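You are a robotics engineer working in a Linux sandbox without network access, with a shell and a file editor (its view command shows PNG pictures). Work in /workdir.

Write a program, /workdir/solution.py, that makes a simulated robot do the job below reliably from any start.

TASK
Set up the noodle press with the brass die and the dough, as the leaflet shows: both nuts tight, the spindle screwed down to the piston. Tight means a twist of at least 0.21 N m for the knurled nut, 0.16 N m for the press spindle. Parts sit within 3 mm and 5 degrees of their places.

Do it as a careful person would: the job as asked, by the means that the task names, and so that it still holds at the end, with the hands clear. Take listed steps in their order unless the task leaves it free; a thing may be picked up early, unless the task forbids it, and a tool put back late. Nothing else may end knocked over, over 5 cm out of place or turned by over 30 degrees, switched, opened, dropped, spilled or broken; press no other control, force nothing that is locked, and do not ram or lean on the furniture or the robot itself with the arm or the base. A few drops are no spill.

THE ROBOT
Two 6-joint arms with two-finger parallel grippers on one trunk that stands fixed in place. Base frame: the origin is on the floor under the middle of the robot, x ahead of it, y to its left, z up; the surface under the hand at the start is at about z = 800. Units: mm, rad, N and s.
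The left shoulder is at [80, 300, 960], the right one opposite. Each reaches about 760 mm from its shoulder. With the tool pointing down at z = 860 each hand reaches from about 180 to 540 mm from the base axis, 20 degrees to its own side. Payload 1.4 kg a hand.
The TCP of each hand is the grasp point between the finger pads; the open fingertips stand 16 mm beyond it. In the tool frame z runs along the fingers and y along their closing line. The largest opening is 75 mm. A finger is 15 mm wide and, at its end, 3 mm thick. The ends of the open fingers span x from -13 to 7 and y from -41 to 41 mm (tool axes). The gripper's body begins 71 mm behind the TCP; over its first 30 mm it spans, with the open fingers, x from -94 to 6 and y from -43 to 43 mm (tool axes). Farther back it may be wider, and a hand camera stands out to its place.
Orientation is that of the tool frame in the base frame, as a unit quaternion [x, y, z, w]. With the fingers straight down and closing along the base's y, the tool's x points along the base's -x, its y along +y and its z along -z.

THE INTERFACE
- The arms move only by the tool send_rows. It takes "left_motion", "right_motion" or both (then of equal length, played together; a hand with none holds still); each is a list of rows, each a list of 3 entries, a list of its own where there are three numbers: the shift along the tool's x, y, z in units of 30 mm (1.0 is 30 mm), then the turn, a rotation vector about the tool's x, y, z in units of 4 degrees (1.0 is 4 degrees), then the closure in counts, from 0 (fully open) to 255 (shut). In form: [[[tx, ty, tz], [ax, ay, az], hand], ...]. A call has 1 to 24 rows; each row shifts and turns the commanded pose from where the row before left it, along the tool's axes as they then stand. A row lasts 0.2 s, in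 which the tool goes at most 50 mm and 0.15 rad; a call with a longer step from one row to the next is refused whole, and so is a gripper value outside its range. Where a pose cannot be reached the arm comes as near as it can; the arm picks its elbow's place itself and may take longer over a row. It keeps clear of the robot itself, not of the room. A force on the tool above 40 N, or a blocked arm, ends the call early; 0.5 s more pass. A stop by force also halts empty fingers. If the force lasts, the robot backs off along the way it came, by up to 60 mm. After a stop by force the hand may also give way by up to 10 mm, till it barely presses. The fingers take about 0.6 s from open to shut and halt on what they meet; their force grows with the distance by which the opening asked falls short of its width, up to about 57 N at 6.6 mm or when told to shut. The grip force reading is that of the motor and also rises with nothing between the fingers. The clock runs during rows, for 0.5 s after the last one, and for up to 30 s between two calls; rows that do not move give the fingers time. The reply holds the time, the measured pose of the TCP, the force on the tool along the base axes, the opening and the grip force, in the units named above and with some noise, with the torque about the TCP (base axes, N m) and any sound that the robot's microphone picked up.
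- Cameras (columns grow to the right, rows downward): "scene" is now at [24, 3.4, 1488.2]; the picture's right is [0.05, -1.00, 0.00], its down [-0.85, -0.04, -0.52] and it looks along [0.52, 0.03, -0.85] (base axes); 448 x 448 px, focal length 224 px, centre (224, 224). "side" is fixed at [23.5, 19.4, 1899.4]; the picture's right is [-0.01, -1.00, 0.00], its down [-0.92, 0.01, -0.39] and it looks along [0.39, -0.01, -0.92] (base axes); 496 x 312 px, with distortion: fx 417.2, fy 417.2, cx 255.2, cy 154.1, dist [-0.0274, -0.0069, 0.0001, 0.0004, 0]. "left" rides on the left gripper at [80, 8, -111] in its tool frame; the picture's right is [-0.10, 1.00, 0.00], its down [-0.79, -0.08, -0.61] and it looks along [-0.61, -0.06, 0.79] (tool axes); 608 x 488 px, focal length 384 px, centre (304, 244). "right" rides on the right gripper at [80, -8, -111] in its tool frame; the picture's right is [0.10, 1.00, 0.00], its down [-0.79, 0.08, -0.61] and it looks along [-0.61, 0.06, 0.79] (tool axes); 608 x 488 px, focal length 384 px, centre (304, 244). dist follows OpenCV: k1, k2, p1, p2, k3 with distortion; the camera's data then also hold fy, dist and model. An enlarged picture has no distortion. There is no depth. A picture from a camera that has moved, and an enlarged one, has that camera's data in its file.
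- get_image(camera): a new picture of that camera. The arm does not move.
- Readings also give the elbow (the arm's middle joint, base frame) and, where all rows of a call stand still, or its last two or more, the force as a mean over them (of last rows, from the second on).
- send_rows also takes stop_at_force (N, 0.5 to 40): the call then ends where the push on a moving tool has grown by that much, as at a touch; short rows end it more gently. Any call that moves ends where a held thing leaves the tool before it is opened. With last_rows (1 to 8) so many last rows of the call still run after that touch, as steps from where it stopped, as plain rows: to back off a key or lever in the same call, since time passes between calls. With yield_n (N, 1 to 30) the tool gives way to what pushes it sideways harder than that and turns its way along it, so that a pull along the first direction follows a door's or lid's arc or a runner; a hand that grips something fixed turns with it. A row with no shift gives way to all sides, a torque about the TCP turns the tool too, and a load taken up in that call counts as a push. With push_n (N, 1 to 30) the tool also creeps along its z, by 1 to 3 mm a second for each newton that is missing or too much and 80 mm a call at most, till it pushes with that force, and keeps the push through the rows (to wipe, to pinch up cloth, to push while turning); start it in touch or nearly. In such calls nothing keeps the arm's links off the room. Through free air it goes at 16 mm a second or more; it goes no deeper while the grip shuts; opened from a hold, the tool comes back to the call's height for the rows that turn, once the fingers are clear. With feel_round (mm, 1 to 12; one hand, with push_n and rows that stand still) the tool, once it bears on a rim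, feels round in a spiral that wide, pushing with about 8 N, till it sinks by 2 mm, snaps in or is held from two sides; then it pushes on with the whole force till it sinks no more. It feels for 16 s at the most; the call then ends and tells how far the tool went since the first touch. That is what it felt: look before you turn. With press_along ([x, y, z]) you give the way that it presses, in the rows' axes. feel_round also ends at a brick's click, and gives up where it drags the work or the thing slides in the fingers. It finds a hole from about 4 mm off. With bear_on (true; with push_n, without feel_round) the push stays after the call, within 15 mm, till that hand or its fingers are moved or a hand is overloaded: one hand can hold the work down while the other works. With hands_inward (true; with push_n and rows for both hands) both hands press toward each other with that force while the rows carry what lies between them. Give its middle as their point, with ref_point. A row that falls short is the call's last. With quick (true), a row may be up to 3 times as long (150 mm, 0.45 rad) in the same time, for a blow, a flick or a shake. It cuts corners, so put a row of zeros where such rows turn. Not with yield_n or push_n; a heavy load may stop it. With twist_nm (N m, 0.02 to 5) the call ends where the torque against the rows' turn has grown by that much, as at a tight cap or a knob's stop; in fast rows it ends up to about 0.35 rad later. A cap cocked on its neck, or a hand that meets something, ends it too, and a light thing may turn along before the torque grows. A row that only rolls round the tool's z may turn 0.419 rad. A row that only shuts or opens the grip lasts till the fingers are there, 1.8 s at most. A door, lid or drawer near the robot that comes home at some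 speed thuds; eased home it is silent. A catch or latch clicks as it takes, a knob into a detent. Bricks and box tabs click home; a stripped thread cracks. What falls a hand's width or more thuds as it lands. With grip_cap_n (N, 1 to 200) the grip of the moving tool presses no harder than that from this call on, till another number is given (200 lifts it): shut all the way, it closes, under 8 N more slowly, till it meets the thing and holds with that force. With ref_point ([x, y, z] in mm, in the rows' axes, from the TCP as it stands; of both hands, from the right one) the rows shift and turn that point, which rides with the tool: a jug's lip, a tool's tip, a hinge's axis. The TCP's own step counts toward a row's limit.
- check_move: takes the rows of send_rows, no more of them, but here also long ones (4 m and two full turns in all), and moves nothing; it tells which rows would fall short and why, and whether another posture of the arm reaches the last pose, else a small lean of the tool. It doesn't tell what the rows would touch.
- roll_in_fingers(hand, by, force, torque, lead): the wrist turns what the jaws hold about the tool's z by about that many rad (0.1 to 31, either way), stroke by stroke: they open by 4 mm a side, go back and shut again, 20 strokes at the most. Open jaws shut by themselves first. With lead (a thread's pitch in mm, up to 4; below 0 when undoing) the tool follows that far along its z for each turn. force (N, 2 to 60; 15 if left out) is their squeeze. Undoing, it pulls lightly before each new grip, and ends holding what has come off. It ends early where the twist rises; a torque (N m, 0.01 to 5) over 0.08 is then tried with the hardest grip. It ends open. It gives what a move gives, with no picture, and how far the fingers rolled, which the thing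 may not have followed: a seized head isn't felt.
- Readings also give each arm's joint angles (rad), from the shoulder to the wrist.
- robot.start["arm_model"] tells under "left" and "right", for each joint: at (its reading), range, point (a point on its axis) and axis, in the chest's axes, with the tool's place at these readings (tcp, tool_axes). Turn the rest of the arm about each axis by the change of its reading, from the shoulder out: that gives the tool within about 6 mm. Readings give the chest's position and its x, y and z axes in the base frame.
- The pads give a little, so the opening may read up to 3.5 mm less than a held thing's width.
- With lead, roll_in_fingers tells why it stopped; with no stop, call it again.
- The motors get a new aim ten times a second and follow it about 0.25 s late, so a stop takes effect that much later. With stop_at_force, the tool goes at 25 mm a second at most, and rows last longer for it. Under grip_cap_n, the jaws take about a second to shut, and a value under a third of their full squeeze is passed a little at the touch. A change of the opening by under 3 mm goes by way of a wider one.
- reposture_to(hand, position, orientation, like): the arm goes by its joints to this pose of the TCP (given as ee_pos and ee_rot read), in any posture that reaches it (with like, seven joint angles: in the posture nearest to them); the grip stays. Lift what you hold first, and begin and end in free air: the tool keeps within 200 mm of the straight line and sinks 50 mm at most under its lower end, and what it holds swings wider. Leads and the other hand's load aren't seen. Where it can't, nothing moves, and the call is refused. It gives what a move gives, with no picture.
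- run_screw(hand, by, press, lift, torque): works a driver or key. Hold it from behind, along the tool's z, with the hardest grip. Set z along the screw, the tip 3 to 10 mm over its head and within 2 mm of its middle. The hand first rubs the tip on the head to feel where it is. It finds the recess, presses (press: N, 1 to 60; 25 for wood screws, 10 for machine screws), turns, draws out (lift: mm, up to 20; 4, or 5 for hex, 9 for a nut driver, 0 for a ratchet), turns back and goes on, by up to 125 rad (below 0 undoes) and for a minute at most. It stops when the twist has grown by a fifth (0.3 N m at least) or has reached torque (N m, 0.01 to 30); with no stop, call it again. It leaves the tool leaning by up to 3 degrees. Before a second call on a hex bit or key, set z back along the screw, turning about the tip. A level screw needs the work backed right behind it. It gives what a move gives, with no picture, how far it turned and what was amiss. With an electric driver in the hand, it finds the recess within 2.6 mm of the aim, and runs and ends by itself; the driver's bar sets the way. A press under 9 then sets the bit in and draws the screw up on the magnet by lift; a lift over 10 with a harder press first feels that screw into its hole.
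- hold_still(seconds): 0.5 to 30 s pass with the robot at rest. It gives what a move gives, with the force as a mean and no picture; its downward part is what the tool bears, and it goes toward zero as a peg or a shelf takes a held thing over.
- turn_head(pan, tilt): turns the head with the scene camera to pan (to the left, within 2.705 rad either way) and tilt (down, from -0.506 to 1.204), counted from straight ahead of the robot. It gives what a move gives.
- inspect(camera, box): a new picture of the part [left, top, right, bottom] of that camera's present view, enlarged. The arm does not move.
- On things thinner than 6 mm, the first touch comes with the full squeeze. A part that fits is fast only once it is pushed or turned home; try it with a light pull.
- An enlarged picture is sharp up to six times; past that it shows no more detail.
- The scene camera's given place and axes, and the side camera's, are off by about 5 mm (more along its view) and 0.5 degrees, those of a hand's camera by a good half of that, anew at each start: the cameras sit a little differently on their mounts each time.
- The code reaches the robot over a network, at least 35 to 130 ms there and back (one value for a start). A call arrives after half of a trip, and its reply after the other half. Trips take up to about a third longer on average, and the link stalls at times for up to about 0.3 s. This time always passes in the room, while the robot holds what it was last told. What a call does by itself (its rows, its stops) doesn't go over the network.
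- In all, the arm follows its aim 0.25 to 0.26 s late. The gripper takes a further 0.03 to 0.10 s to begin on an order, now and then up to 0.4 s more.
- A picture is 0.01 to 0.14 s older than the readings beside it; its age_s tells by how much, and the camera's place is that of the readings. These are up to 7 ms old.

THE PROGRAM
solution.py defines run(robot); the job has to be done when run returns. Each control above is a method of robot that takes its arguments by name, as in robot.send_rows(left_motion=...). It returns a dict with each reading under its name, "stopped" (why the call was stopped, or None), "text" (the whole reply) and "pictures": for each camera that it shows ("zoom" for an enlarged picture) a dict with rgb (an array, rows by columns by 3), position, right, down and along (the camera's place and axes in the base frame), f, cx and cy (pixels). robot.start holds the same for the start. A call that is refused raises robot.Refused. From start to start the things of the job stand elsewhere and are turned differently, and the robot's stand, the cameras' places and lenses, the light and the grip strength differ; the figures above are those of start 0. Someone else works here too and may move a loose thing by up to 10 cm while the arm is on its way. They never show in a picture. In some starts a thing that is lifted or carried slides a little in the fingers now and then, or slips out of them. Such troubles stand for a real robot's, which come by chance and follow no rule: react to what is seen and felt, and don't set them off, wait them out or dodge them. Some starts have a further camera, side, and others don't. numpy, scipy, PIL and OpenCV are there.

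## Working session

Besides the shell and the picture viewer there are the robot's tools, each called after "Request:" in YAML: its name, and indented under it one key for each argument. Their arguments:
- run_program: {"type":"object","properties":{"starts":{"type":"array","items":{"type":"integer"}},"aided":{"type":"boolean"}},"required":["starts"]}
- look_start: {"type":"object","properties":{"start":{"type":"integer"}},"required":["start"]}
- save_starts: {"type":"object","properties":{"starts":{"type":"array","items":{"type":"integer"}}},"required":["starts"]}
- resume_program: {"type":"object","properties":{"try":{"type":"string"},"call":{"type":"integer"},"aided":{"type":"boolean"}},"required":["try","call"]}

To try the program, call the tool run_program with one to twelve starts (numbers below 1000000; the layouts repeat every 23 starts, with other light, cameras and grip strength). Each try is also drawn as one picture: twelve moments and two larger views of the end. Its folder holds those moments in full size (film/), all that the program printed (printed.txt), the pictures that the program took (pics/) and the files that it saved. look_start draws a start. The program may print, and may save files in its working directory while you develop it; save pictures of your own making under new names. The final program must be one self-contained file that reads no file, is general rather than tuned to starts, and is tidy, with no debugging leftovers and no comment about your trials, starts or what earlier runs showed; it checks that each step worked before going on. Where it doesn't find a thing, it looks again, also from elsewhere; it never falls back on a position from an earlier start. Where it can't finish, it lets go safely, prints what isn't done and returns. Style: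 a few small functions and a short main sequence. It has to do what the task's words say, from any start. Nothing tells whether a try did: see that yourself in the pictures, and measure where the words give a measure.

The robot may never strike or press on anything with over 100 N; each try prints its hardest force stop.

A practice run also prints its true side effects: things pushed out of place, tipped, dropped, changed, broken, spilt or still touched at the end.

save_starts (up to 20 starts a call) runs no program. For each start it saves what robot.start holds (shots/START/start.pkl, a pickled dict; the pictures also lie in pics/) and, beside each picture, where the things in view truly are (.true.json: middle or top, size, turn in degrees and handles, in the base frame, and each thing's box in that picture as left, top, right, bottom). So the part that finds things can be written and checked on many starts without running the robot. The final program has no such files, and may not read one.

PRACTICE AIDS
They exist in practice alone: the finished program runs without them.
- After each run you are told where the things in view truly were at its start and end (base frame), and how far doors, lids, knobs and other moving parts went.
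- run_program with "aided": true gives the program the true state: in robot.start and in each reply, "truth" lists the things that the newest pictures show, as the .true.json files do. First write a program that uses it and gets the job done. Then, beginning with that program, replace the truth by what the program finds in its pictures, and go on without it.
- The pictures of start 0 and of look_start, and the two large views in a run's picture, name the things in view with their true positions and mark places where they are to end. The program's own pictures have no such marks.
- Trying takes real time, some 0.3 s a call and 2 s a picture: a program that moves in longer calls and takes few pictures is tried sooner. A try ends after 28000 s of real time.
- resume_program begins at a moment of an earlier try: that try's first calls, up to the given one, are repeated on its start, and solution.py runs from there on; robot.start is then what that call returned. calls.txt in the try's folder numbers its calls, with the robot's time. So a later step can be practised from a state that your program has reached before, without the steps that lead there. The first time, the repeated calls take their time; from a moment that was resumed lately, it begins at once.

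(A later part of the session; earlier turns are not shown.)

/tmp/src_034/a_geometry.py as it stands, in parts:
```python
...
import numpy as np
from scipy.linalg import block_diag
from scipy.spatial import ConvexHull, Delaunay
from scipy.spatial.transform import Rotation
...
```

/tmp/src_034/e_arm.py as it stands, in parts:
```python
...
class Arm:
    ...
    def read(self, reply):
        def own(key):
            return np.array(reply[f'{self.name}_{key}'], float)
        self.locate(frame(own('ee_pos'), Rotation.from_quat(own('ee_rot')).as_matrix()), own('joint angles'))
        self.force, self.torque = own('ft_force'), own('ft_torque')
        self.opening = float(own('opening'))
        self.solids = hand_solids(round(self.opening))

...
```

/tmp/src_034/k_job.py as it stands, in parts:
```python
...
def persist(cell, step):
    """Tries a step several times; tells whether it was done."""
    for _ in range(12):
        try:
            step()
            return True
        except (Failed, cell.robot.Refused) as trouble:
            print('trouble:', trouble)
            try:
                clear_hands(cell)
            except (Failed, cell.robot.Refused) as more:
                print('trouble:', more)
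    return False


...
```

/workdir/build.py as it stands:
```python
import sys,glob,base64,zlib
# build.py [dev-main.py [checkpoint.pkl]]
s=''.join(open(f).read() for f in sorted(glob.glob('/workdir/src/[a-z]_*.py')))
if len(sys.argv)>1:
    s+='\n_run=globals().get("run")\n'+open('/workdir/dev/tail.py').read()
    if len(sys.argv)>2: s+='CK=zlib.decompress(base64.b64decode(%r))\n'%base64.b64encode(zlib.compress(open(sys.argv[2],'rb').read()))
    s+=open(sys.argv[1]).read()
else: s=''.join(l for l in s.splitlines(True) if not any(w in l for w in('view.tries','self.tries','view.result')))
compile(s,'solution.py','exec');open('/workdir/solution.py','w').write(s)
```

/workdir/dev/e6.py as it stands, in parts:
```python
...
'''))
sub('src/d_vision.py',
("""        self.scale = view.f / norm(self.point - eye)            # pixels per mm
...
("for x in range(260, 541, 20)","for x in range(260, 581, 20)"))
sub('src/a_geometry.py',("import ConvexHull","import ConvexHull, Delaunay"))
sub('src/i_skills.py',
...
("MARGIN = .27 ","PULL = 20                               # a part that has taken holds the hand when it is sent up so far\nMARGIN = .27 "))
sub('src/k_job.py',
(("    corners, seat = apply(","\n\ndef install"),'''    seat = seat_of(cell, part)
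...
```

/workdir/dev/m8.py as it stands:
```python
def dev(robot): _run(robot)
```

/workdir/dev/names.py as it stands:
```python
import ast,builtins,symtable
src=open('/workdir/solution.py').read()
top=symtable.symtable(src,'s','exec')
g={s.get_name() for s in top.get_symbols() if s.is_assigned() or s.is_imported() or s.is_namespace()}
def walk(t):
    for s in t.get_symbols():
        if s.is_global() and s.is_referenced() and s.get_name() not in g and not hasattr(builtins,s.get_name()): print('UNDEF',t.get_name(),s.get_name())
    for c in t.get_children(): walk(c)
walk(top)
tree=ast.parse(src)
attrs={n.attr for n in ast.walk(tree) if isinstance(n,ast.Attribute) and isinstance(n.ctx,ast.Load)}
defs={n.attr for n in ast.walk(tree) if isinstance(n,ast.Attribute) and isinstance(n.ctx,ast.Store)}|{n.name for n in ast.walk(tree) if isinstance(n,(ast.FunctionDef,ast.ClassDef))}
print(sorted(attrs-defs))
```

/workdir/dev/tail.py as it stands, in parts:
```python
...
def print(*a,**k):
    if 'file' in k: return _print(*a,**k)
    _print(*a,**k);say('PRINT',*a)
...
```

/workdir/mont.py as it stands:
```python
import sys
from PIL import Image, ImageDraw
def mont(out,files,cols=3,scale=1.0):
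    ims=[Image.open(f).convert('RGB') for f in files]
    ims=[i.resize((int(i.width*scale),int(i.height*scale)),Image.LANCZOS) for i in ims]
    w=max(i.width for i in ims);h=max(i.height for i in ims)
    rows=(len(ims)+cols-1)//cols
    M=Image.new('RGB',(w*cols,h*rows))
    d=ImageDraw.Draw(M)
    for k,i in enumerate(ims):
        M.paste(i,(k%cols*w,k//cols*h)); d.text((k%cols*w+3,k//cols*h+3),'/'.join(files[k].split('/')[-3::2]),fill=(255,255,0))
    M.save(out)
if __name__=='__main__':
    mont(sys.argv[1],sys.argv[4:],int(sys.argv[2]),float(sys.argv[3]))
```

Request:
run_program:
  starts: [129,135,136,137,138,139,140,141,148,150,152,153]

```text
start 129: the program ran to its end; ended at 1400 s after 922 calls; force stops 0; side effects: none; picture: runs/037_start129/film.png
truly, at the start (base frame, mm): press stand middle [531.0, 100.0, 895.0], turned -91.0 degrees; round noodle die middle [366.0, 374.0, 810.0], turned -148.0 degrees; press barrel middle [398.0, 88.0, 842.0], turned 150.0 degrees; rice dough roll middle [586.0, 315.0, 824.0], turned -127.0 degrees; press piston middle [394.0, -1.0, 817.0], turned -120.0 degrees; press yoke middle [414.0, -200.0, 809.0], turned 104.0 degrees; knurled nut middle [332.0, -77.0, 808.0], turned -148.0 degrees; knurled nut middle [347.0, -289.0, 808.0], turned -91.0 degrees; press spindle middle [558.0, -169.0, 854.0], turned -63.0 degrees; flat noodle die middle [400.0, 205.0, 810.0], turned -90.0 degrees; dough board middle [510.0, 310.0, 804.0], turned -86.0 degrees; spindle block middle [558.0, -169.0, 822.0], turned -78.0 degrees; steel bowl middle [640.0, -545.0, 830.0], turned 90.0 degrees; leaflet middle [795.0, 137.0, 933.0], turned -70.0 degrees; round chopping block middle [520.0, -710.0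, 825.0], turned 90.0 degrees
truly, at the end (base frame, mm): press stand middle [534.0, 98.0, 895.0], turned -89.0 degrees; round noodle die middle [534.0, 97.0, 889.0], turned 114.0 degrees; press barrel middle [533.0, 98.0, 931.0], turned 142.0 degrees; rice dough roll middle [532.0, 99.0, 913.0], turned -145.0 degrees; press piston middle [532.0, 98.0, 954.0], turned -101.0 degrees; press yoke middle [534.0, 98.0, 984.0], turned 91.0 degrees; knurled nut middle [533.0, 166.0, 991.0], turned -180.0 degrees; knurled nut middle [536.0, 30.0, 991.0], turned -174.0 degrees; press spindle middle [534.0, 98.0, 1015.0], turned -13.0 degrees; flat noodle die middle [400.0, 205.0, 810.0], turned -90.0 degrees; dough board middle [510.0, 310.0, 804.0], turned -86.0 degrees; spindle block middle [557.0, -169.0, 822.0], turned -78.0 degrees
the nut is tight: the twist read 0.50 N m
the second nut is tight: the twist read 0.61 N m
the spindle is tight: the twist read 0.65 N m

start 135: the program ran to its end; ended at 1879 s after 1281 calls; force stops 0; side effects: none; picture: runs/037_start135/film.png
truly, at the start (base frame, mm): press stand middle [506.0, 33.0, 895.0], turned 4.0 degrees; round noodle die middle [360.0, 340.0, 810.0], turned -32.0 degrees; press barrel middle [455.0, -127.0, 842.0], turned 96.0 degrees; rice dough roll middle [367.0, 15.0, 824.0], turned 102.0 degrees; press piston middle [506.0, 206.0, 817.0], turned -126.0 degrees; press yoke middle [402.0, -203.0, 809.0], turned -179.0 degrees; knurled nut middle [486.0, -269.0, 808.0], turned 87.0 degrees; knurled nut middle [426.0, -274.0, 808.0], turned -6.0 degrees; press spindle middle [583.0, -188.0, 854.0], turned -73.0 degrees; flat noodle die middle [400.0, 205.0, 810.0],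 turned -90.0 degrees; dough board middle [510.0, 310.0, 804.0], turned -86.0 degrees; spindle block middle [583.0, -188.0, 822.0], turned -88.0 degrees; steel bowl middle [640.0, -545.0, 830.0], turned 90.0 degrees; leaflet middle [787.0, 177.0, 933.0], turned -89.0 degrees; round chopping block middle [520.0, -710.0, 825.0], turned 90.0 degrees; tea towel middle [750.0, 568.0, 803.0]
truly, at the end (base frame, mm): press stand middle [506.0, 33.0, 895.0], turned 3.0 degrees; round noodle die middle [506.0, 33.0, 889.0], turned -40.0 degrees; press barrel middle [507.0, 33.0, 931.0], turned 108.0 degrees; rice dough roll middle [507.0, 33.0, 913.0], turned 105.0 degrees; press piston middle [507.0, 32.0, 954.0], turned -143.0 degrees; press yoke middle [506.0, 32.0, 984.0], turned -177.0 degrees; knurled nut middle [574.0, 37.0, 991.0], turned 65.0 degrees; knurled nut middle [438.0, 29.0, 991.0], turned -16.0 degrees; press spindle middle [506.0, 32.0, 1015.0], turned -15.0 degrees; flat noodle die middle [400.0, 205.0, 810.0], turned -90.0 degrees; dough board middle [510.0, 310.0, 804.0], turned -86.0 degrees; spindle block middle [581.0, -188.0, 822.0], turned -88.0 degrees
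the nut is tight: the twist read 0.61 N m
the second nut is tight: the twist read 0.51 N m
trouble: the spindle is not where it was
trouble: the right hand cannot reach
the spindle is tight: the twist read 0.59 N m

start 136: the program ran to its end; ended at 1590 s after 1027 calls; force stops 0; side effects: none; picture: runs/037_start136/film.png
truly, at the start (base frame, mm): press stand middle [381.0, -53.0, 895.0], turned -85.0 degrees; round noodle die middle [284.0, 246.0, 810.0], turned 94.0 degrees; press barrel middle [533.0, 237.0, 842.0], turned 15.0 degrees; rice dough roll middle [443.0, 368.0, 824.0], turned -100.0 degrees; press piston middle [511.0, -130.0, 817.0], turned 91.0 degrees; press yoke middle [248.0, -35.0, 809.0], turned 106.0 degrees; knurled nut middle [477.0, 130.0, 808.0], turned 143.0 degrees; knurled nut middle [287.0, -261.0, 808.0], turned 113.0 degrees; press spindle middle [515.0, -237.0, 854.0], turned -58.0 degrees; dough board middle [410.0, 260.0, 804.0], turned -86.0 degrees; spindle block middle [515.0, -237.0, 822.0], turned -73.0 degrees; flat noodle die middle [300.0, 155.0, 810.0], turned -90.0 degrees; steel bowl middle [540.0, -595.0, 830.0], turned 90.0 degrees; tea towel middle [650.0, 518.0, 803.0]; leaflet middle [726.0, 85.0, 933.0], turned -81.0 degrees
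truly, at the end (base frame, mm): press stand middle [381.0, -53.0, 895.0], turned -85.0 degrees; round noodle die middle [381.0, -53.0, 889.0], turned 124.0 degrees; press barrel middle [381.0, -53.0, 931.0], turned -19.0 degrees; rice dough roll middle [379.0, -52.0, 913.0], turned -171.0 degrees; press piston middle [381.0, -53.0, 954.0], turned 109.0 degrees; press yoke middle [382.0, -53.0, 984.0], turned 95.0 degrees; knurled nut middle [375.0, 15.0, 991.0], turned 66.0 degrees; knurled nut middle [388.0, -121.0, 991.0], turned -13.0 degrees; press spindle middle [382.0, -53.0, 1015.0], turned -28.0 degrees; flat noodle die middle [300.0, 155.0, 810.0], turned -90.0 degrees; dough board middle [410.0, 260.0, 804.0], turned -86.0 degrees; spindle block middle [511.0, -238.0, 822.0], turned -73.0 degrees
truly, parts that move: shiny gas stove cartridge lid turns from 0 (shut) to 105 (open) degrees: -0 at the start, -0 to -0 on the way, -0 at the end
trouble: the right hand finds no free way
the nut is tight: the twist read 0.48 N m
the second nut is tight: the twist read 0.52 N m
the spindle is tight: the twist read 0.60 N m

start 137: the program ran to its end; ended at 1401 s after 931 calls; force stops 0; side effects: none; picture: runs/037_start137/film.png
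truly, at the start (base frame, mm): press stand middle [339.0, -49.0, 895.0], turned -12.0 degrees; round noodle die middle [274.0, 286.0, 810.0], turned 98.0 degrees; press barrel middle [533.0, -100.0, 842.0], turned -84.0 degrees; rice dough roll middle [367.0, 329.0, 824.0], turned 89.0 degrees; press piston middle [429.0, 92.0, 817.0], turned -50.0 degrees; press yoke middle [329.0, -334.0, 809.0], turned -97.0 degrees; knurled nut middle [311.0, -173.0, 808.0], turned 55.0 degrees; knurled nut middle [618.0, -263.0, 808.0], turned -9.0 degrees; press spindle middle [501.0, -318.0, 854.0], turned -45.0 degrees; spindle block middle [501.0, -318.0, 822.0], turned -60.0 degrees; dough board middle [410.0, 210.0, 804.0], turned -86.0 degrees; flat noodle die middle [300.0, 105.0, 810.0], turned -90.0 degrees; tea towel middle [650.0, 468.0, 803.0]; steel bowl middle [540.0, -645.0, 830.0], turned 90.0 degrees; leaflet middle [718.0, 26.0, 933.0], turned -86.0 degrees
truly, at the end (base frame, mm): press stand middle [339.0, -49.0, 895.0], turned -12.0 degrees; round noodle die middle [339.0, -49.0, 889.0], turned 66.0 degrees; press barrel middle [339.0, -49.0, 931.0], turned -65.0 degrees; rice dough roll middle [338.0, -49.0, 913.0], turned -13.0 degrees; press piston middle [340.0, -48.0, 954.0], turned -45.0 degrees; press yoke middle [340.0, -50.0, 984.0], turned -12.0 degrees; knurled nut middle [272.0, -35.0, 991.0], turned 64.0 degrees; knurled nut middle [406.0, -63.0, 991.0], turned -11.0 degrees; press spindle middle [340.0, -50.0, 1015.0], turned -29.0 degrees; flat noodle die middle [300.0, 105.0, 810.0], turned -90.0 degrees; dough board middle [410.0, 210.0, 804.0], turned -86.0 degrees; spindle block middle [499.0, -317.0, 822.0], turned -60.0 degrees
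truly, parts that move: shiny gas stove cartridge lid turns from 0 (shut) to 105 (open) degrees: -0 at the start, -0 to -0 on the way, -0 at the end
the nut is tight: the twist read 0.53 N m
the second nut is tight: the twist read 0.57 N m
the spindle is tight: the twist read 0.84 N m

start 138: the program ran to its end; ended at 1515 s after 966 calls; force stops 0; side effects: none; picture: runs/037_start138/film.png
truly, at the start (base frame, mm): press stand middle [435.0, 19.0, 895.0], turned 149.0 degrees; round noodle die middle [303.0, 348.0, 810.0], turned 173.0 degrees; press barrel middle [490.0, 199.0, 842.0], turned 77.0 degrees; press piston middle [277.0, 82.0, 817.0], turned 92.0 degrees; press yoke middle [499.0, -337.0, 809.0], turned 4.0 degrees; knurled nut middle [575.0, -213.0, 808.0], turned 35.0 degrees; knurled nut middle [271.0, -23.0, 808.0], turned -75.0 degrees; press spindle middle [470.0, -188.0, 854.0], turned -99.0 degrees; dough board middle [410.0, 310.0, 804.0], turned -86.0 degrees; flat noodle die middle [300.0, 205.0, 810.0], turned -90.0 degrees; spindle block middle [470.0, -188.0, 822.0], turned -114.0 degrees; steel bowl middle [540.0, -545.0, 830.0], turned 90.0 degrees; leaflet middle [699.0, 147.0, 933.0], turned -90.0 degrees; tea towel middle [650.0, 568.0, 803.0]; round chopping block middle [420.0, -710.0, 825.0], turned 90.0 degrees
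truly, at the end (base frame, mm): press stand middle [435.0, 20.0, 895.0], turned 149.0 degrees; round noodle die middle [435.0, 20.0, 889.0], turned 122.0 degrees; press barrel middle [435.0, 20.0, 931.0], turned 36.0 degrees; press piston middle [435.0, 19.0, 954.0], turned 70.0 degrees; press yoke middle [435.0, 20.0, 984.0], turned -31.0 degrees; knurled nut middle [493.0, -16.0, 991.0], turned 4.0 degrees; knurled nut middle [377.0, 55.0, 991.0], turned -129.0 degrees; press spindle middle [435.0, 20.0, 1015.0], turned -32.0 degrees; flat noodle die middle [300.0, 205.0, 810.0], turned -90.0 degrees; spindle block middle [469.0, -188.0, 822.0], turned -114.0 degrees; dough board middle [410.0, 310.0, 804.0], turned -86.0 degrees
truly, parts that move: shiny gas stove cartridge lid turns from 0 (shut) to 105 (open) degrees: -0 at the start, -0 to -0 on the way, -0 at the end
the nut is tight: the twist read 0.62 N m
the second nut is tight: the twist read 0.49 N m
the spindle is tight: the twist read 0.56 N m

start 139: the program ran to its end; ended at 1367 s after 951 calls; force stops 0; side effects: none; picture: runs/037_start139/film.png
truly, at the start (base frame, mm): press stand middle [441.0, 107.0, 895.0], turned 178.0 degrees; round noodle die middle [268.0, 357.0, 810.0], turned 58.0 degrees; press barrel middle [277.0, 126.0, 842.0], turned -105.0 degrees; rice dough roll middle [216.0, 202.0, 824.0], turned 166.0 degrees; press piston middle [501.0, -14.0, 817.0], turned 120.0 degrees; press yoke middle [306.0, -69.0, 809.0], turned -99.0 degrees; knurled nut middle [467.0, -279.0, 808.0], turned -129.0 degrees; knurled nut middle [331.0, -203.0, 808.0], turned -170.0 degrees; press spindle middle [467.0, -129.0, 854.0], turned -74.0 degrees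; dough board middle [410.0, 310.0, 804.0], turned -86.0 degrees; flat noodle die middle [300.0, 205.0, 810.0], turned -90.0 degrees; spindle block middle [467.0, -129.0, 822.0], turned -89.0 degrees; leaflet middle [662.0, 205.0, 933.0], turned -87.0 degrees; steel bowl middle [540.0, -545.0, 830.0], turned 90.0 degrees; tea towel middle [650.0, 568.0, 803.0]; round chopping block middle [420.0, -710.0, 825.0], turned 90.0 degrees
truly, at the end (base frame, mm): press stand middle [441.0, 107.0, 895.0], turned 178.0 degrees; round noodle die middle [440.0, 107.0, 889.0], turned -4.0 degrees; press barrel middle [441.0, 107.0, 931.0], turned -87.0 degrees; rice dough roll middle [442.0, 106.0, 913.0], turned 73.0 degrees; press piston middle [440.0, 107.0, 954.0], turned 117.0 degrees; press yoke middle [441.0, 107.0, 984.0], turned -2.0 degrees; knurled nut middle [373.0, 110.0, 991.0], turned -112.0 degrees; knurled nut middle [509.0, 105.0, 991.0], turned -140.0 degrees; press spindle middle [441.0, 107.0, 1015.0], turned -16.0 degrees; flat noodle die middle [300.0, 205.0, 810.0], turned -90.0 degrees; dough board middle [410.0, 310.0, 804.0], turned -86.0 degrees; spindle block middle [465.0, -130.0, 822.0], turned -89.0 degrees; leaflet middle [662.0, 205.0, 933.0], turned -87.0 degrees
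the nut is tight: the twist read 0.59 N m
the second nut is tight: the twist read 0.51 N m
the spindle is tight: the twist read 0.44 N m

start 140: the program ran to its end; ended at 1320 s after 861 calls; force stops 0; side effects: none; picture: runs/037_start140/film.png
truly, at the start (base frame, mm): press stand middle [447.0, -24.0, 895.0], turned -110.0 degrees; round noodle die middle [316.0, 290.0, 810.0], turned -86.0 degrees; press barrel middle [300.0, 125.0, 842.0], turned 11.0 degrees; rice dough roll middle [511.0, 278.0, 824.0], turned 124.0 degrees; press piston middle [509.0, 196.0, 817.0], turned 141.0 degrees; press yoke middle [265.0, -19.0, 809.0], turned -85.0 degrees; knurled nut middle [291.0, -157.0, 808.0], turned -92.0 degrees; knurled nut middle [436.0, -303.0, 808.0], turned -118.0 degrees; press spindle middle [470.0, -205.0, 854.0], turned -87.0 degrees; dough board middle [410.0, 310.0, 804.0], turned -86.0 degrees; spindle block middle [469.0, -205.0, 822.0], turned -102.0 degrees; flat noodle die middle [300.0, 205.0, 810.0], turned -90.0 degrees; steel bowl middle [540.0, -545.0, 830.0], turned 90.0 degrees; leaflet middle [696.0, 112.0, 933.0], turned -85.0 degrees; tea towel middle [650.0, 568.0, 803.0]; round chopping block middle [420.0, -710.0, 825.0], turned 90.0 degrees
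truly, at the end (base frame, mm): press stand middle [447.0, -24.0, 895.0], turned -110.0 degrees; round noodle die middle [448.0, -24.0, 889.0], turned 175.0 degrees; press barrel middle [447.0, -24.0, 931.0], turned 4.0 degrees; rice dough roll middle [448.0, -23.0, 913.0], turned 62.0 degrees; press piston middle [447.0, -25.0, 954.0], turned 111.0 degrees; press yoke middle [448.0, -23.0, 984.0], turned -110.0 degrees; knurled nut middle [471.0, 40.0, 991.0], turned -118.0 degrees; knurled nut middle [424.0, -88.0, 991.0], turned -134.0 degrees; press spindle middle [448.0, -23.0, 1015.0], turned -27.0 degrees; flat noodle die middle [300.0, 205.0, 810.0], turned -90.0 degrees; dough board middle [410.0, 310.0, 804.0], turned -86.0 degrees; spindle block middle [468.0, -205.0, 822.0], turned -102.0 degrees
trouble: the barrel is not where it was
the nut is tight: the twist read 0.51 N m
the second nut is tight: the twist read 0.56 N m
the spindle is tight: the twist read 0.80 N m

start 141: the program ran to its end; ended at 1423 s after 936 calls; force stops 0; side effects: none; picture: runs/037_start141/film.png
truly, at the start (base frame, mm): press stand middle [412.0, -61.0, 895.0], turned -85.0 degrees; round noodle die middle [285.0, 38.0, 810.0], turned -71.0 degrees; press barrel middle [544.0, 72.0, 842.0], turned -7.0 degrees; rice dough roll middle [255.0, 353.0, 824.0], turned 157.0 degrees; press piston middle [459.0, 123.0, 817.0], turned -76.0 degrees; press yoke middle [331.0, -407.0, 809.0], turned -99.0 degrees; knurled nut middle [235.0, -103.0, 808.0], turned 135.0 degrees; knurled nut middle [548.0, -59.0, 808.0], turned 63.0 degrees; press spindle middle [480.0, -289.0, 854.0], turned -57.0 degrees; dough board middle [410.0, 260.0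, 804.0], turned -86.0 degrees; spindle block middle [480.0, -289.0, 822.0], turned -72.0 degrees; flat noodle die middle [300.0, 155.0, 810.0], turned -90.0 degrees; steel bowl middle [540.0, -595.0, 830.0], turned 90.0 degrees; tea towel middle [650.0, 518.0, 803.0]; leaflet middle [716.0, 103.0, 933.0], turned -82.0 degrees
truly, at the end (base frame, mm): press stand middle [412.0, -61.0, 895.0], turned -85.0 degrees; round noodle die middle [412.0, -61.0, 889.0], turned -83.0 degrees; press barrel middle [413.0, -61.0, 931.0], turned -33.0 degrees; rice dough roll middle [412.0, -61.0, 913.0], turned 180.0 degrees; press piston middle [414.0, -62.0, 954.0], turned -101.0 degrees; press yoke middle [412.0, -62.0, 984.0], turned -86.0 degrees; knurled nut middle [417.0, -129.0, 991.0], turned 2.0 degrees; knurled nut middle [406.0, 7.0, 991.0], turned 7.0 degrees; press spindle middle [412.0, -62.0, 1015.0], turned -33.0 degrees; flat noodle die middle [300.0, 155.0, 810.0], turned -90.0 degrees; dough board middle [410.0, 260.0, 804.0], turned -86.0 degrees; spindle block middle [480.0, -289.0, 822.0], turned -72.0 degrees
truly, parts that move: shiny gas stove cartridge lid turns from 0 (shut) to 105 (open) degrees: -0 at the start, -0 to -0 on the way, -0 at the end
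trouble: the yoke slipped out
the nut is tight: the twist read 0.51 N m
the second nut is tight: the twist read 0.50 N m
the spindle is tight: the twist read 0.57 N m

start 148: the program ran to its end; ended at 1559 s after 1061 calls; force stops 0; side effects: none; picture: runs/037_start148/film.png
truly, at the start (base frame, mm): press stand middle [556.0, -4.0, 895.0], turned -81.0 degrees; round noodle die middle [350.0, 364.0, 810.0], turned 67.0 degrees; press barrel middle [477.0, 145.0, 842.0], turned -96.0 degrees; rice dough roll middle [576.0, 213.0, 824.0], turned 39.0 degrees; press piston middle [406.0, 134.0, 817.0], turned 91.0 degrees; press yoke middle [426.0, -250.0, 809.0], turned -71.0 degrees; knurled nut middle [342.0, -8.0, 808.0], turned -37.0 degrees; knurled nut middle [407.0, 67.0, 808.0], turned -55.0 degrees; press spindle middle [612.0, -190.0, 854.0], turned -72.0 degrees; flat noodle die middle [400.0, 205.0, 810.0], turned -90.0 degrees; dough board middle [510.0, 310.0, 804.0], turned -86.0 degrees; spindle block middle [612.0, -190.0, 822.0], turned -87.0 degrees; steel bowl middle [640.0, -545.0, 830.0], turned 90.0 degrees; round chopping block middle [520.0, -710.0, 825.0], turned 90.0 degrees; leaflet middle [809.0, 134.0, 933.0], turned -103.0 degrees
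truly, at the end (base frame, mm): press stand middle [556.0, -3.0, 895.0], turned -83.0 degrees; round noodle die middle [556.0, -3.0, 889.0], turned -15.0 degrees; press barrel middle [556.0, -3.0, 931.0], turned -155.0 degrees; rice dough roll middle [556.0, -2.0, 913.0], turned 18.0 degrees; press piston middle [557.0, -4.0, 954.0], turned 61.0 degrees; press yoke middle [556.0, -3.0, 984.0], turned -83.0 degrees; knurled nut middle [565.0, -71.0, 991.0], turned -103.0 degrees; knurled nut middle [547.0, 64.0, 991.0], turned -101.0 degrees; press spindle middle [556.0, -3.0, 1015.0], turned -42.0 degrees; flat noodle die middle [400.0, 205.0, 810.0], turned -90.0 degrees; dough board middle [510.0, 310.0, 804.0], turned -86.0 degrees; spindle block middle [606.0, -191.0, 822.0], turned -87.0 degrees
truly, parts that move: shiny gas stove cartridge lid turns from 0 (shut) to 105 (open) degrees: -0 at the start, -0 to -0 on the way, -0 at the end
trouble: the barrel slipped out
the nut is tight: the twist read 0.61 N m
the second nut is tight: the twist read 0.49 N m
trouble: the grip on the spindle missed
trouble: the spindle or the stand is not where it was
the spindle is tight: the twist read 0.81 N m

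start 150: the program ran to its end; ended at 1458 s after 967 calls; force stops 0; side effects: none; picture: runs/037_start150/film.png
truly, at the start (base frame, mm): press stand middle [504.0, 50.0, 895.0], turned 64.0 degrees; round noodle die middle [321.0, 1.0, 810.0], turned -88.0 degrees; press barrel middle [545.0, 223.0, 842.0], turned 82.0 degrees; rice dough roll middle [314.0, 113.0, 824.0], turned -147.0 degrees; press piston middle [372.0, 355.0, 817.0], turned 76.0 degrees; press yoke middle [361.0, -162.0, 809.0], turned 149.0 degrees; knurled nut middle [443.0, -336.0, 808.0], turned -72.0 degrees; knurled nut middle [286.0, -277.0, 808.0], turned -124.0 degrees; press spindle middle [597.0, -203.0, 854.0], turned -83.0 degrees; dough board middle [460.0, 310.0, 804.0], turned -86.0 degrees; flat noodle die middle [350.0, 205.0, 810.0], turned -90.0 degrees; spindle block middle [597.0, -203.0, 822.0], turned -98.0 degrees; steel bowl middle [590.0, -545.0, 830.0], turned 90.0 degrees; leaflet middle [742.0, 158.0, 933.0], turned -86.0 degrees; tea towel middle [700.0, 568.0, 803.0]; round chopping block middle [470.0, -710.0, 825.0], turned 90.0 degrees
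truly, at the end (base frame, mm): press stand middle [505.0, 50.0, 895.0], turned 64.0 degrees; round noodle die middle [505.0, 50.0, 889.0], turned -132.0 degrees; press barrel middle [505.0, 50.0, 931.0], turned 67.0 degrees; rice dough roll middle [505.0, 50.0, 913.0], turned -102.0 degrees; press piston middle [506.0, 50.0, 954.0], turned 1.0 degrees; press yoke middle [505.0, 51.0, 984.0], turned -115.0 degrees; knurled nut middle [475.0, -11.0, 991.0], turned -87.0 degrees; knurled nut middle [534.0, 112.0, 991.0], turned -101.0 degrees; press spindle middle [505.0, 51.0, 1015.0], turned -25.0 degrees; flat noodle die middle [350.0, 205.0, 810.0], turned -90.0 degrees; dough board middle [460.0, 310.0, 804.0], turned -86.0 degrees
truly, parts that move: shiny gas stove cartridge lid turns from 0 (shut) to 105 (open) degrees: -0 at the start, -0 to -0 on the way, -0 at the end
the nut is tight: the twist read 0.50 N m
the second nut is tight: the twist read 0.58 N m
the spindle is tight: the twist read 0.96 N m

start 152: the program crashed; ended at 1431 s after 960 calls; force stops 0; side effects: none; picture: runs/037_start152/film.png
truly, at the start (base frame, mm): press stand middle [531.0, 100.0, 895.0], turned -91.0 degrees; round noodle die middle [366.0, 374.0, 810.0], turned -148.0 degrees; press barrel middle [398.0, 88.0, 842.0], turned 150.0 degrees; rice dough roll middle [586.0, 315.0, 824.0], turned -127.0 degrees; press piston middle [394.0, -1.0, 817.0], turned -120.0 degrees; press yoke middle [414.0, -200.0, 809.0], turned 104.0 degrees; knurled nut middle [332.0, -77.0, 808.0], turned -148.0 degrees; knurled nut middle [347.0, -289.0, 808.0], turned -91.0 degrees; press spindle middle [558.0, -169.0, 854.0], turned -63.0 degrees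; flat noodle die middle [400.0, 205.0, 810.0], turned -90.0 degrees; dough board middle [510.0, 310.0, 804.0], turned -86.0 degrees; spindle block middle [558.0, -169.0, 822.0], turned -78.0 degrees; steel bowl middle [640.0, -545.0, 830.0], turned 90.0 degrees; leaflet middle [795.0, 137.0, 933.0], turned -70.0 degrees; round chopping block middle [520.0, -710.0, 825.0], turned 90.0 degrees; tea towel middle [750.0, 568.0, 803.0]
truly, at the end (base frame, mm): press stand middle [572.0, 87.0, 895.0], turned -66.0 degrees; round noodle die middle [572.0, 87.0, 889.0], turned 138.0 degrees; press barrel middle [572.0, 86.0, 931.0], turned -102.0 degrees; rice dough roll middle [574.0, 87.0, 913.0], turned -124.0 degrees; press piston middle [573.0, 86.0, 954.0], turned -75.0 degrees; press yoke middle [571.0, 86.0, 984.0], turned 114.0 degrees; knurled nut middle [544.0, 149.0, 991.0], turned -171.0 degrees; knurled nut middle [599.0, 25.0, 991.0], turned -18.0 degrees; press spindle middle [571.0, 86.0, 1022.0], turned 112.0 degrees; leaflet middle [795.0, 137.0, 933.0], turned -70.0 degrees; flat noodle die middle [400.0, 205.0, 810.0], turned -90.0 degrees; dough board middle [510.0, 310.0, 804.0], turned -86.0 degrees; spindle block middle [557.0, -169.0, 822.0], turned -78.0 degrees
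d 0.51 N m
Traceback (most recent call last):
  File "solution.py", line 1974, in run
    if not persist(cell, lambda: install(cell, cell.parts[name])):
           ~~~~~~~^^^^^^^^^^^^^^^^^^^^^^^^^^^^^^^^^^^^^^^^^^^^^^^
  File "solution.py", line 1957, in persist
    step()
    ~~~~^^
  File "solution.py", line 1974, in <lambda>
    if not persist(cell, lambda: install(cell, cell.parts[name])):
                                 ~~~~~~~^^^^^^^^^^^^^^^^^^^^^^^^
  File "solution.py", line 1938, in install
    tighten(cell, part, seat_of(cell, part))
    ~~~~~~~^^^^^^^^^^^^^^^^^^^^^^^^^^^^^^^^^
  File "solution.py", line 1855, in tighten
    sight(cell, arm, part, part.middle())
    ~~~~~^^^^^^^^^^^^^^^^^^^^^^^^^^^^^^^^
  File "solution.py", line 1540, in sight
    if not any(seen + [cell.watch(watcher, part, place, stray) for watcher in watchers]):
                       ~~~~~~~~~~^^^^^^^^^^^^^^^^^^^^^^^^^^^^^
  File "solution.py", line 1141, in watch
    return self.match(self.view(arm, points), [part, *self.press()], stray=stray) >= SEEN
           ~~~~~~~~~~^^^^^^^^^^^^^^^^^^^^^^^^^^^^^^^^^^^^^^^^^^^^^^^^^^^^^^^^^^^^
  File "solution.py", line 1044, in match
    return fit(view, list(dict.fromkeys(parts)), self.around(*parts), need, stray)
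  File "solution.py", line 661, in fit
    second = align(view, parts, others, np.c_[2 * prior, extra])
  File "solution.py", line 618, in align
    state, growth = anneal(view, edges, edges.jacobian(view) @ root), np.zeros(len(parts))
                    ~~~~~~^^^^^^^^^^^^^^^^^^^^^^^^^^^^^^^^^^^^^^^^^^
  File "solution.py", line 593, in anneal
    _, gain, basis = np.linalg.svd(J.reshape(-1, J.shape[2]), full_matrices=False)
                     ~~~~~~~~~~~~~^^^^^^^^^^^^^^^^^^^^^^^^^^^^^^^^^^^^^^^^^^^^^^^^
numpy.linalg.LinAlgError: SVD did not converge

start 153: the program ran to its end; ended at 1407 s after 983 calls; force stops 0; side effects: none; picture: runs/037_start153/film.png
truly, at the start (base frame, mm): press stand middle [450.0, -94.0, 895.0], turned 10.0 degrees; round noodle die middle [301.0, 189.0, 810.0], turned -149.0 degrees; press barrel middle [408.0, -272.0, 842.0], turned 167.0 degrees; rice dough roll middle [576.0, 50.0, 821.0], turned -87.0 degrees; press piston middle [546.0, 145.0, 817.0], turned -143.0 degrees; press yoke middle [357.0, -434.0, 809.0], turned -94.0 degrees; knurled nut middle [497.0, -249.0, 808.0], turned 31.0 degrees; knurled nut middle [287.0, -43.0, 808.0], turned 148.0 degrees; press spindle middle [456.0, -376.0, 854.0], turned -55.0 degrees; spindle block middle [456.0, -376.0, 822.0], turned -70.0 degrees; flat noodle die middle [300.0, 55.0, 810.0], turned -90.0 degrees; dough board middle [493.0, 47.0, 804.0], turned -92.0 degrees; tea towel middle [650.0, 418.0, 803.0]; leaflet middle [726.0, -37.0, 933.0], turned -90.0 degrees; steel bowl middle [540.0, -695.0, 830.0], turned 90.0 degrees
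truly, at the end (base frame, mm): press stand middle [450.0, -94.0, 895.0], turned 10.0 degrees; round noodle die middle [450.0, -94.0, 889.0], turned 92.0 degrees; press barrel middle [449.0, -94.0, 931.0], turned -163.0 degrees; rice dough roll middle [449.0, -93.0, 913.0], turned -141.0 degrees; press piston middle [450.0, -95.0, 954.0], turned -171.0 degrees; press yoke middle [449.0, -95.0, 984.0], turned 10.0 degrees; knurled nut middle [383.0, -106.0, 991.0], turned 4.0 degrees; knurled nut middle [517.0, -82.0, 991.0], turned 45.0 degrees; press spindle middle [449.0, -95.0, 1015.0], turned -37.0 degrees; flat noodle die middle [300.0, 55.0, 810.0], turned -90.0 degrees; spindle block middle [454.0, -376.0, 822.0], turned -70.0 degrees; dough board middle [493.0, 47.0, 804.0], turned -92.0 degrees
truly, parts that move: shiny gas stove cartridge lid turns from 0 (shut) to 105 (open) degrees: -0 at the start, -0 to -0 on the way, -0 at the end
trouble: something is in the way of the right hand
the nut is tight: the twist read 0.49 N m
the second nut is tight: the twist read 0.53 N m
the spindle is tight: the twist read 0.75 N m
```

```bash
cd /workdir && cp solution.py dev/solution_037.py && head -12 runs/037_start152/printed.txt && python3 - <<'E'
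import glob,os,json
from mont import mont
fs=sorted(glob.glob('runs/037_start152/pics/*.png'),key=lambda f:int(os.path.basename(f).split('_')[0]))
print([os.path.basename(f)[:-4] for f in fs[-60:]])
mont('v/a.png',fs[-15:],3,.6)
E
awk '$1>880' runs/037_start152/calls.txt | awk '{printf "%s:%s:%s ",$1,$2,substr($4,1,4)}'
```

```text
trouble: the barrel is not where it was
trouble: the grip on the nut missed
the nut is tight: the twist read 0.50 N m
the second nut is tight: the twist read 0.51 N m
Traceback (most recent call last):
  File "solution.py", line 1974, in run
    if not persist(cell, lambda: install(cell, cell.parts[name])):
           ~~~~~~~^^^^^^^^^^^^^^^^^^^^^^^^^^^^^^^^^^^^^^^^^^^^^^^
['866_right', '870_right', '875_right', '876_zoom', '877_zoom', '881_right', '882_zoom', '883_zoom', '891_right', '892_zoom', '893_zoom', '904_right', '905_zoom', '906_zoom', '917_right', '918_zoom', '919_zoom', '923_right', '924_zoom', '925_zoom', '929_right', '930_zoom', '931_zoom', '936_right', '941_left', '942_zoom', '943_zoom', '945_left', '946_zoom', '947_zoom', '952_left', '953_zoom', '954_zoom', '959_left', '960_zoom', '961_zoom', '966_left', '967_zoom', '968_zoom', '974_left', '975_zoom', '976_zoom', '981_left', '982_zoom', '983_zoom', '988_left', '989_zoom', '990_zoom', '995_left', '996_zoom', '997_zoom', '1002_left', '1003_zoom', '1004_zoom', '1009_left', '1010_zoom', '1011_zoom', '1017_left', '1018_zoom', '1019_zoom']
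881:1285.2:send 882:1288.0:send 883:1288.8:repo 884:1288.9:get_ 885:1289.6:insp 886:1290.5:insp 887:1293.9:send 888:1294.0:get_ 889:1294.6:insp 890:1295.6:insp 891:1298.4:send 892:1303.0:send 893:1304.2:send 894:1308.0:send 895:1308.1:get_ 896:1308.7:insp 897:1309.5:insp 898:1312.8:send 899:1316.8:send 900:1318.0:send 901:1321.8:send 902:1321.8:get_ 903:1322.4:insp 904:1323.2:insp 905:1325.4:send 906:1329.6:send 907:1330.6:send 908:1334.4:send 909:1334.6:get_ 910:1335.0:insp 911:1335.8:insp 912:1338.8:send 913:1343.0:send 914:1344.2:send 915:1348.0:send 916:1348.1:get_ 917:1349.1:insp 918:1350.0:insp 919:1352.0:send 920:1356.2:send 921:1357.2:send 922:1360.8:send 923:1360.9:get_ 924:1361.8:insp 925:1362.6:insp 926:1365.8:send 927:1369.8:send 928:1370.9:send 929:1374.7:send 930:1374.8:get_ 931:1375.5:insp 932:1376.2:insp 933:1378.2:send 934:1382.6:send 935:1383.6:send 936:1387.6:send 937:1387.7:get_ 938:1388.3:insp 939:1389.3:insp 940:1392.5:send 941:1396.5:send 942:1397.7:send 943:1401.5:send 944:1401.6:get_ 945:1402.7:insp 946:1403.4:insp 947:1405.5:send 948:1409.9:send 949:1410.9:send 950:1414.7:send 951:1414.8:get_ 952:1415.3:insp 953:1416.3:insp 954:1419.6:send 955:1423.8:send 956:1425.1:send 957:1428.8:send 958:1428.9:get_ 959:1429.8:insp 960:1430.5:insp 
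```

View /workdir/v/a.png

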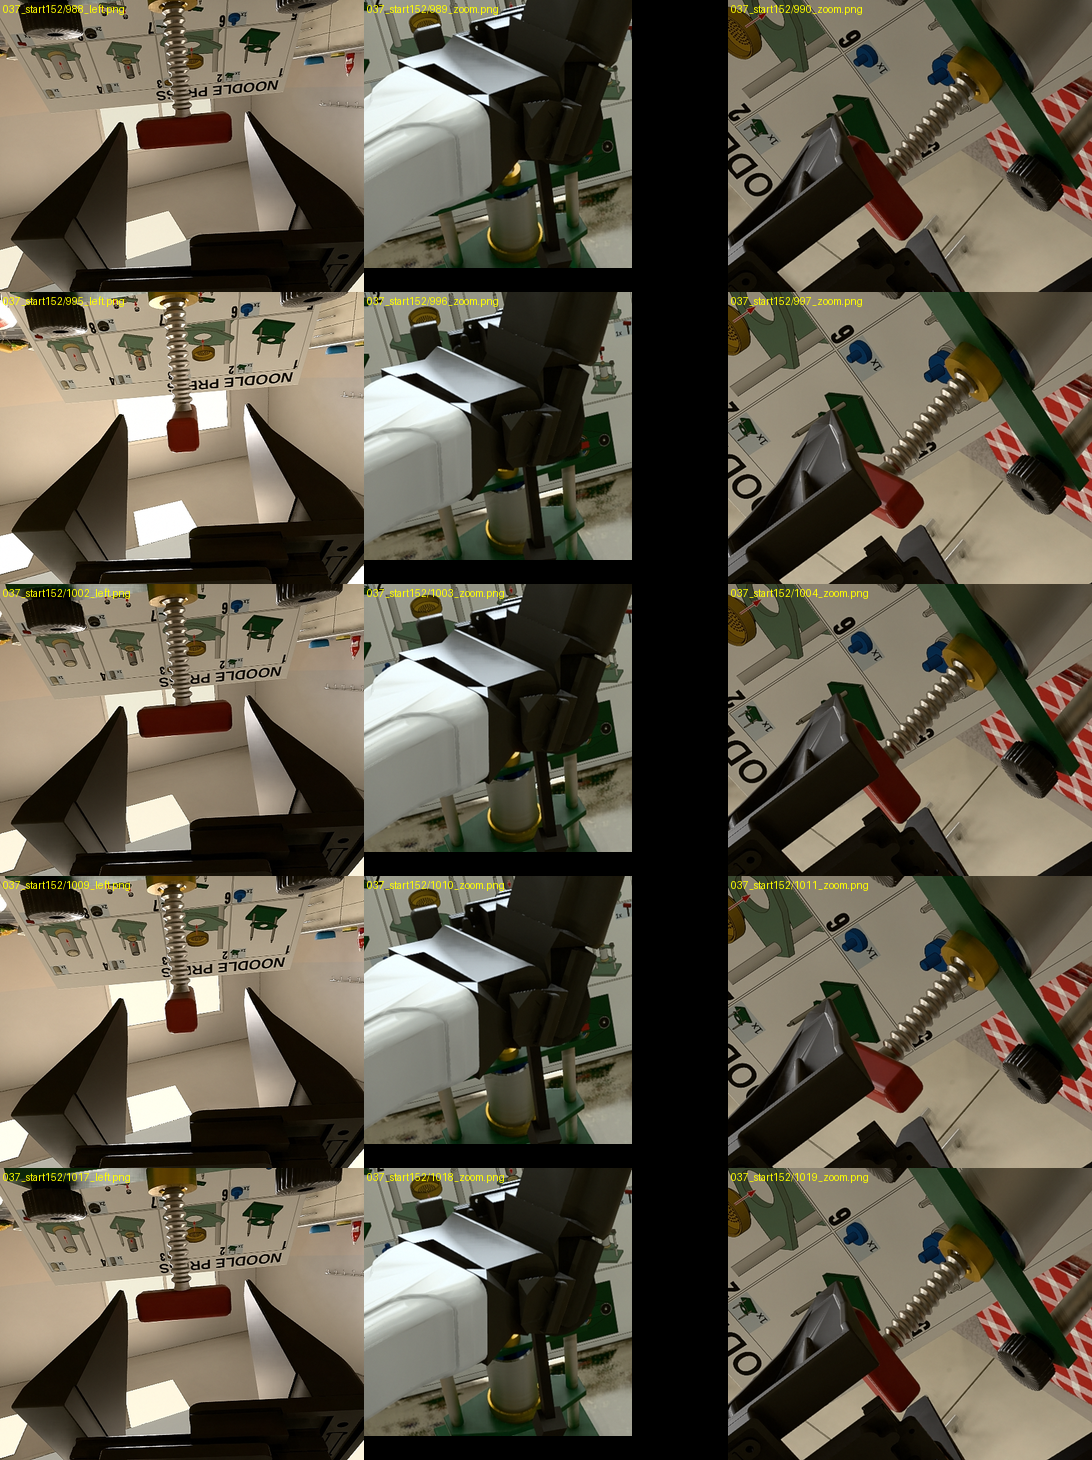

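View /workdir/runs/037_start152/film.png

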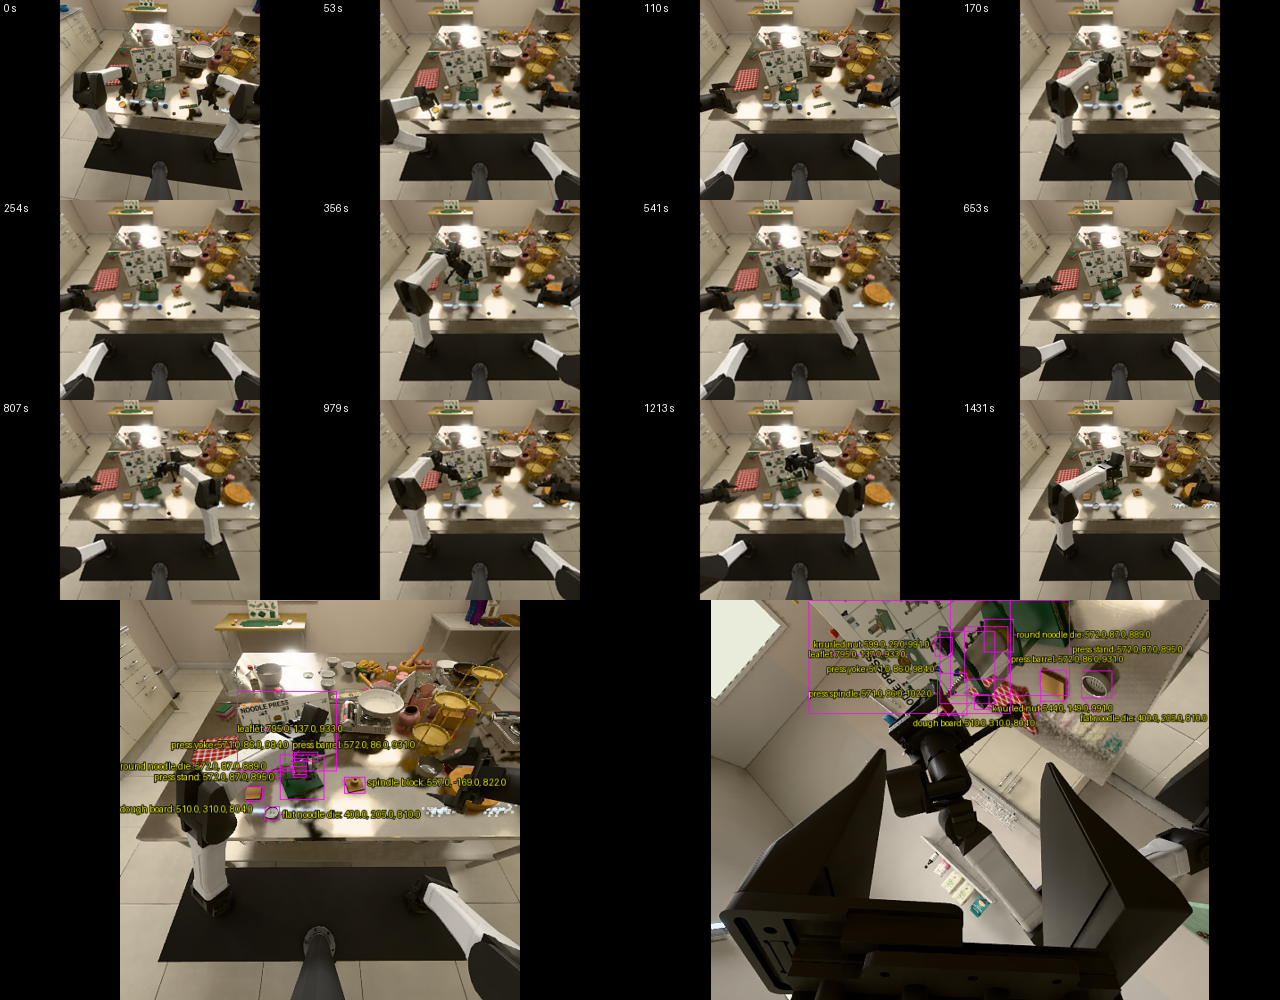

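```bash
cd /workdir && python3 - <<'E'
import re
def sub(p,old,new):
    s=open(p).read(); assert s.count(old)==1,(p,old); open(p,'w').write(s.replace(old,new))
sub('src/a_geometry.py','from scipy.linalg import block_diag\n','from scipy.linalg import block_diag, svd\n')
sub('src/d_vision.py',"np.linalg.svd(J.reshape(-1, J.shape[2]), full_matrices=False)","svd(J.reshape(-1, J.shape[2]), full_matrices=False, lapack_driver='gesvd')")
sub('src/k_job.py',"except (Failed, cell.robot.Refused) as trouble:","except Exception as trouble:        # whatever went wrong, the hands let go safely")
sub('src/k_job.py',"except (Failed, cell.robot.Refused) as more:","except Exception as more:")
E
awk '$2>505 && $2<660' runs/037_start152/calls.txt | awk '{printf "%s:%s:%s ",$1,$2,substr($4,1,4)}'; echo
python3 - <<'E'
import glob,os,json
from mont import mont
n=lambda f:int(os.path.basename(f).split('_')[0])
fs=sorted(glob.glob('runs/037_start152/pics/*.png'),key=n)
sc=[n(f) for f in fs if 'scene' in f];print(sc)
print(' '.join(os.path.basename(f)[:-4] for f in fs if 380<n(f)<520))
E
```

```text
417:507.1:send 418:507.2:get_ 419:507.9:insp 420:510.5:send 421:514.9:send 422:515.9:send 423:520.3:send 424:520.5:get_ 425:521.0:insp 426:523.2:send 427:527.6:send 428:528.6:send 429:533.0:send 430:533.0:get_ 431:533.7:insp 432:536.3:send 433:540.9:send 434:541.9:send 435:546.2:send 436:546.3:get_ 437:547.2:insp 438:549.6:send 439:553.9:send 440:554.9:send 441:559.3:send 442:559.4:get_ 443:560.0:insp 444:562.9:send 445:567.7:send 446:569.1:send 447:573.5:send 448:574.3:repo 449:574.5:get_ 450:575.5:insp 451:578.1:send 452:582.4:send 453:583.8:send 454:588.1:send 455:588.2:get_ 456:589.2:insp 457:591.8:send 458:593.2:send 459:594.5:send 460:595.3:repo 461:596.9:send 462:597.9:send 463:602.5:send 464:603.5:send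 465:607.9:send 466:608.7:repo 467:608.8:get_ 468:610.1:insp 469:612.6:send 470:614.0:send 471:615.4:send 472:616.2:repo 473:618.0:send 474:618.8:repo 475:620.3:send 476:625.9:send 477:627.7:send 478:632.2:send 479:633.0:repo 480:633.1:get_ 481:633.7:insp 482:636.5:send 483:637.5:send 484:639.3:send 485:640.1:repo 486:641.1:send 487:643.3:send 488:647.1:send 489:647.9:repo 490:648.7:repo 491:650.4:send 492:651.2:repo 493:652.0:repo 494:652.1:insp 495:652.1:insp 496:652.2:insp 497:652.3:insp 498:652.4:insp 499:652.5:insp 500:652.6:insp 501:652.6:insp 502:652.9:get_ 503:653.4:insp 504:654.0:insp 505:654.7:insp 506:656.3:get_ 507:657.9:send 
[0, 2, 21, 99, 121, 193, 248, 299, 379, 547, 667, 851]
383_left 386_right 390_right 393_right 396_right 398_right 402_right 405_right 406_zoom 409_right 410_zoom 421_right 422_zoom 433_right 434_zoom 438_right 439_zoom 443_right 444_zoom 449_right 450_zoom 452_right 453_zoom 458_right 459_zoom 465_right 466_zoom 471_right 472_zoom 478_right 479_zoom 484_right 485_zoom 492_right 493_zoom 498_right 499_zoom 511_right 512_zoom
```

```bash
cd /workdir && python3 - <<'E'
import glob,os,json
from mont import mont
n=lambda f:int(os.path.basename(f).split('_')[0])
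fs=sorted(glob.glob('runs/037_start152/pics/*.png'),key=n)
sel=[f for f in fs if 458<=n(f)<=530]
mont('v/a.png',sel[-16:],4,.6)
E
python3 build.py dev/m8.py && timeout 100 python3 dev/sim.py 11 10; grep -E "PRINT|Trace|Error|DONE" /tmp/simrun/log.txt | tail -5; python3 build.py; python3 dev/names.py | grep UNDEF; diff dev/solution_037.py solution.py; sed -n 1,60p dev/sim.py | grep -n "anneal\|fit\|align"
```

```text
the nut is tight: the twist read 1.00 N m
the second nut is tight: the twist read 1.00 N m
the spindle is tight: the twist read 1.00 N m
0.  -0.6]

  193 #294 DONE nut [ -0.    0.  178.6] tilt 0.0
  243 #359 PRINT the second nut is tight: the twist read 1.00 N m
  245 #360 DONE second nut [  0.    0.  178.9] tilt 0.0
  348 #487 PRINT the spindle is tight: the twist read 1.00 N m
  349 #488 DONE spindle [  0.    0.  171.7] tilt 0.0
13c13
< from scipy.linalg import block_diag
---
> from scipy.linalg import block_diag, svd
593c593
<     _, gain, basis = np.linalg.svd(J.reshape(-1, J.shape[2]), full_matrices=False)
---
>     _, gain, basis = svd(J.reshape(-1, J.shape[2]), full_matrices=False, lapack_driver='gesvd')
1959c1959
<         except (Failed, cell.robot.Refused) as trouble:
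---
>         except Exception as trouble:        # whatever went wrong, the hands let go safely
1963c1963
<             except (Failed, cell.robot.Refused) as more:
---
>             except Exception as more:
40:def _fit(v,*a,**k): v.result=(.6,.6,0);return .6
41:G['fit']=_fit
```

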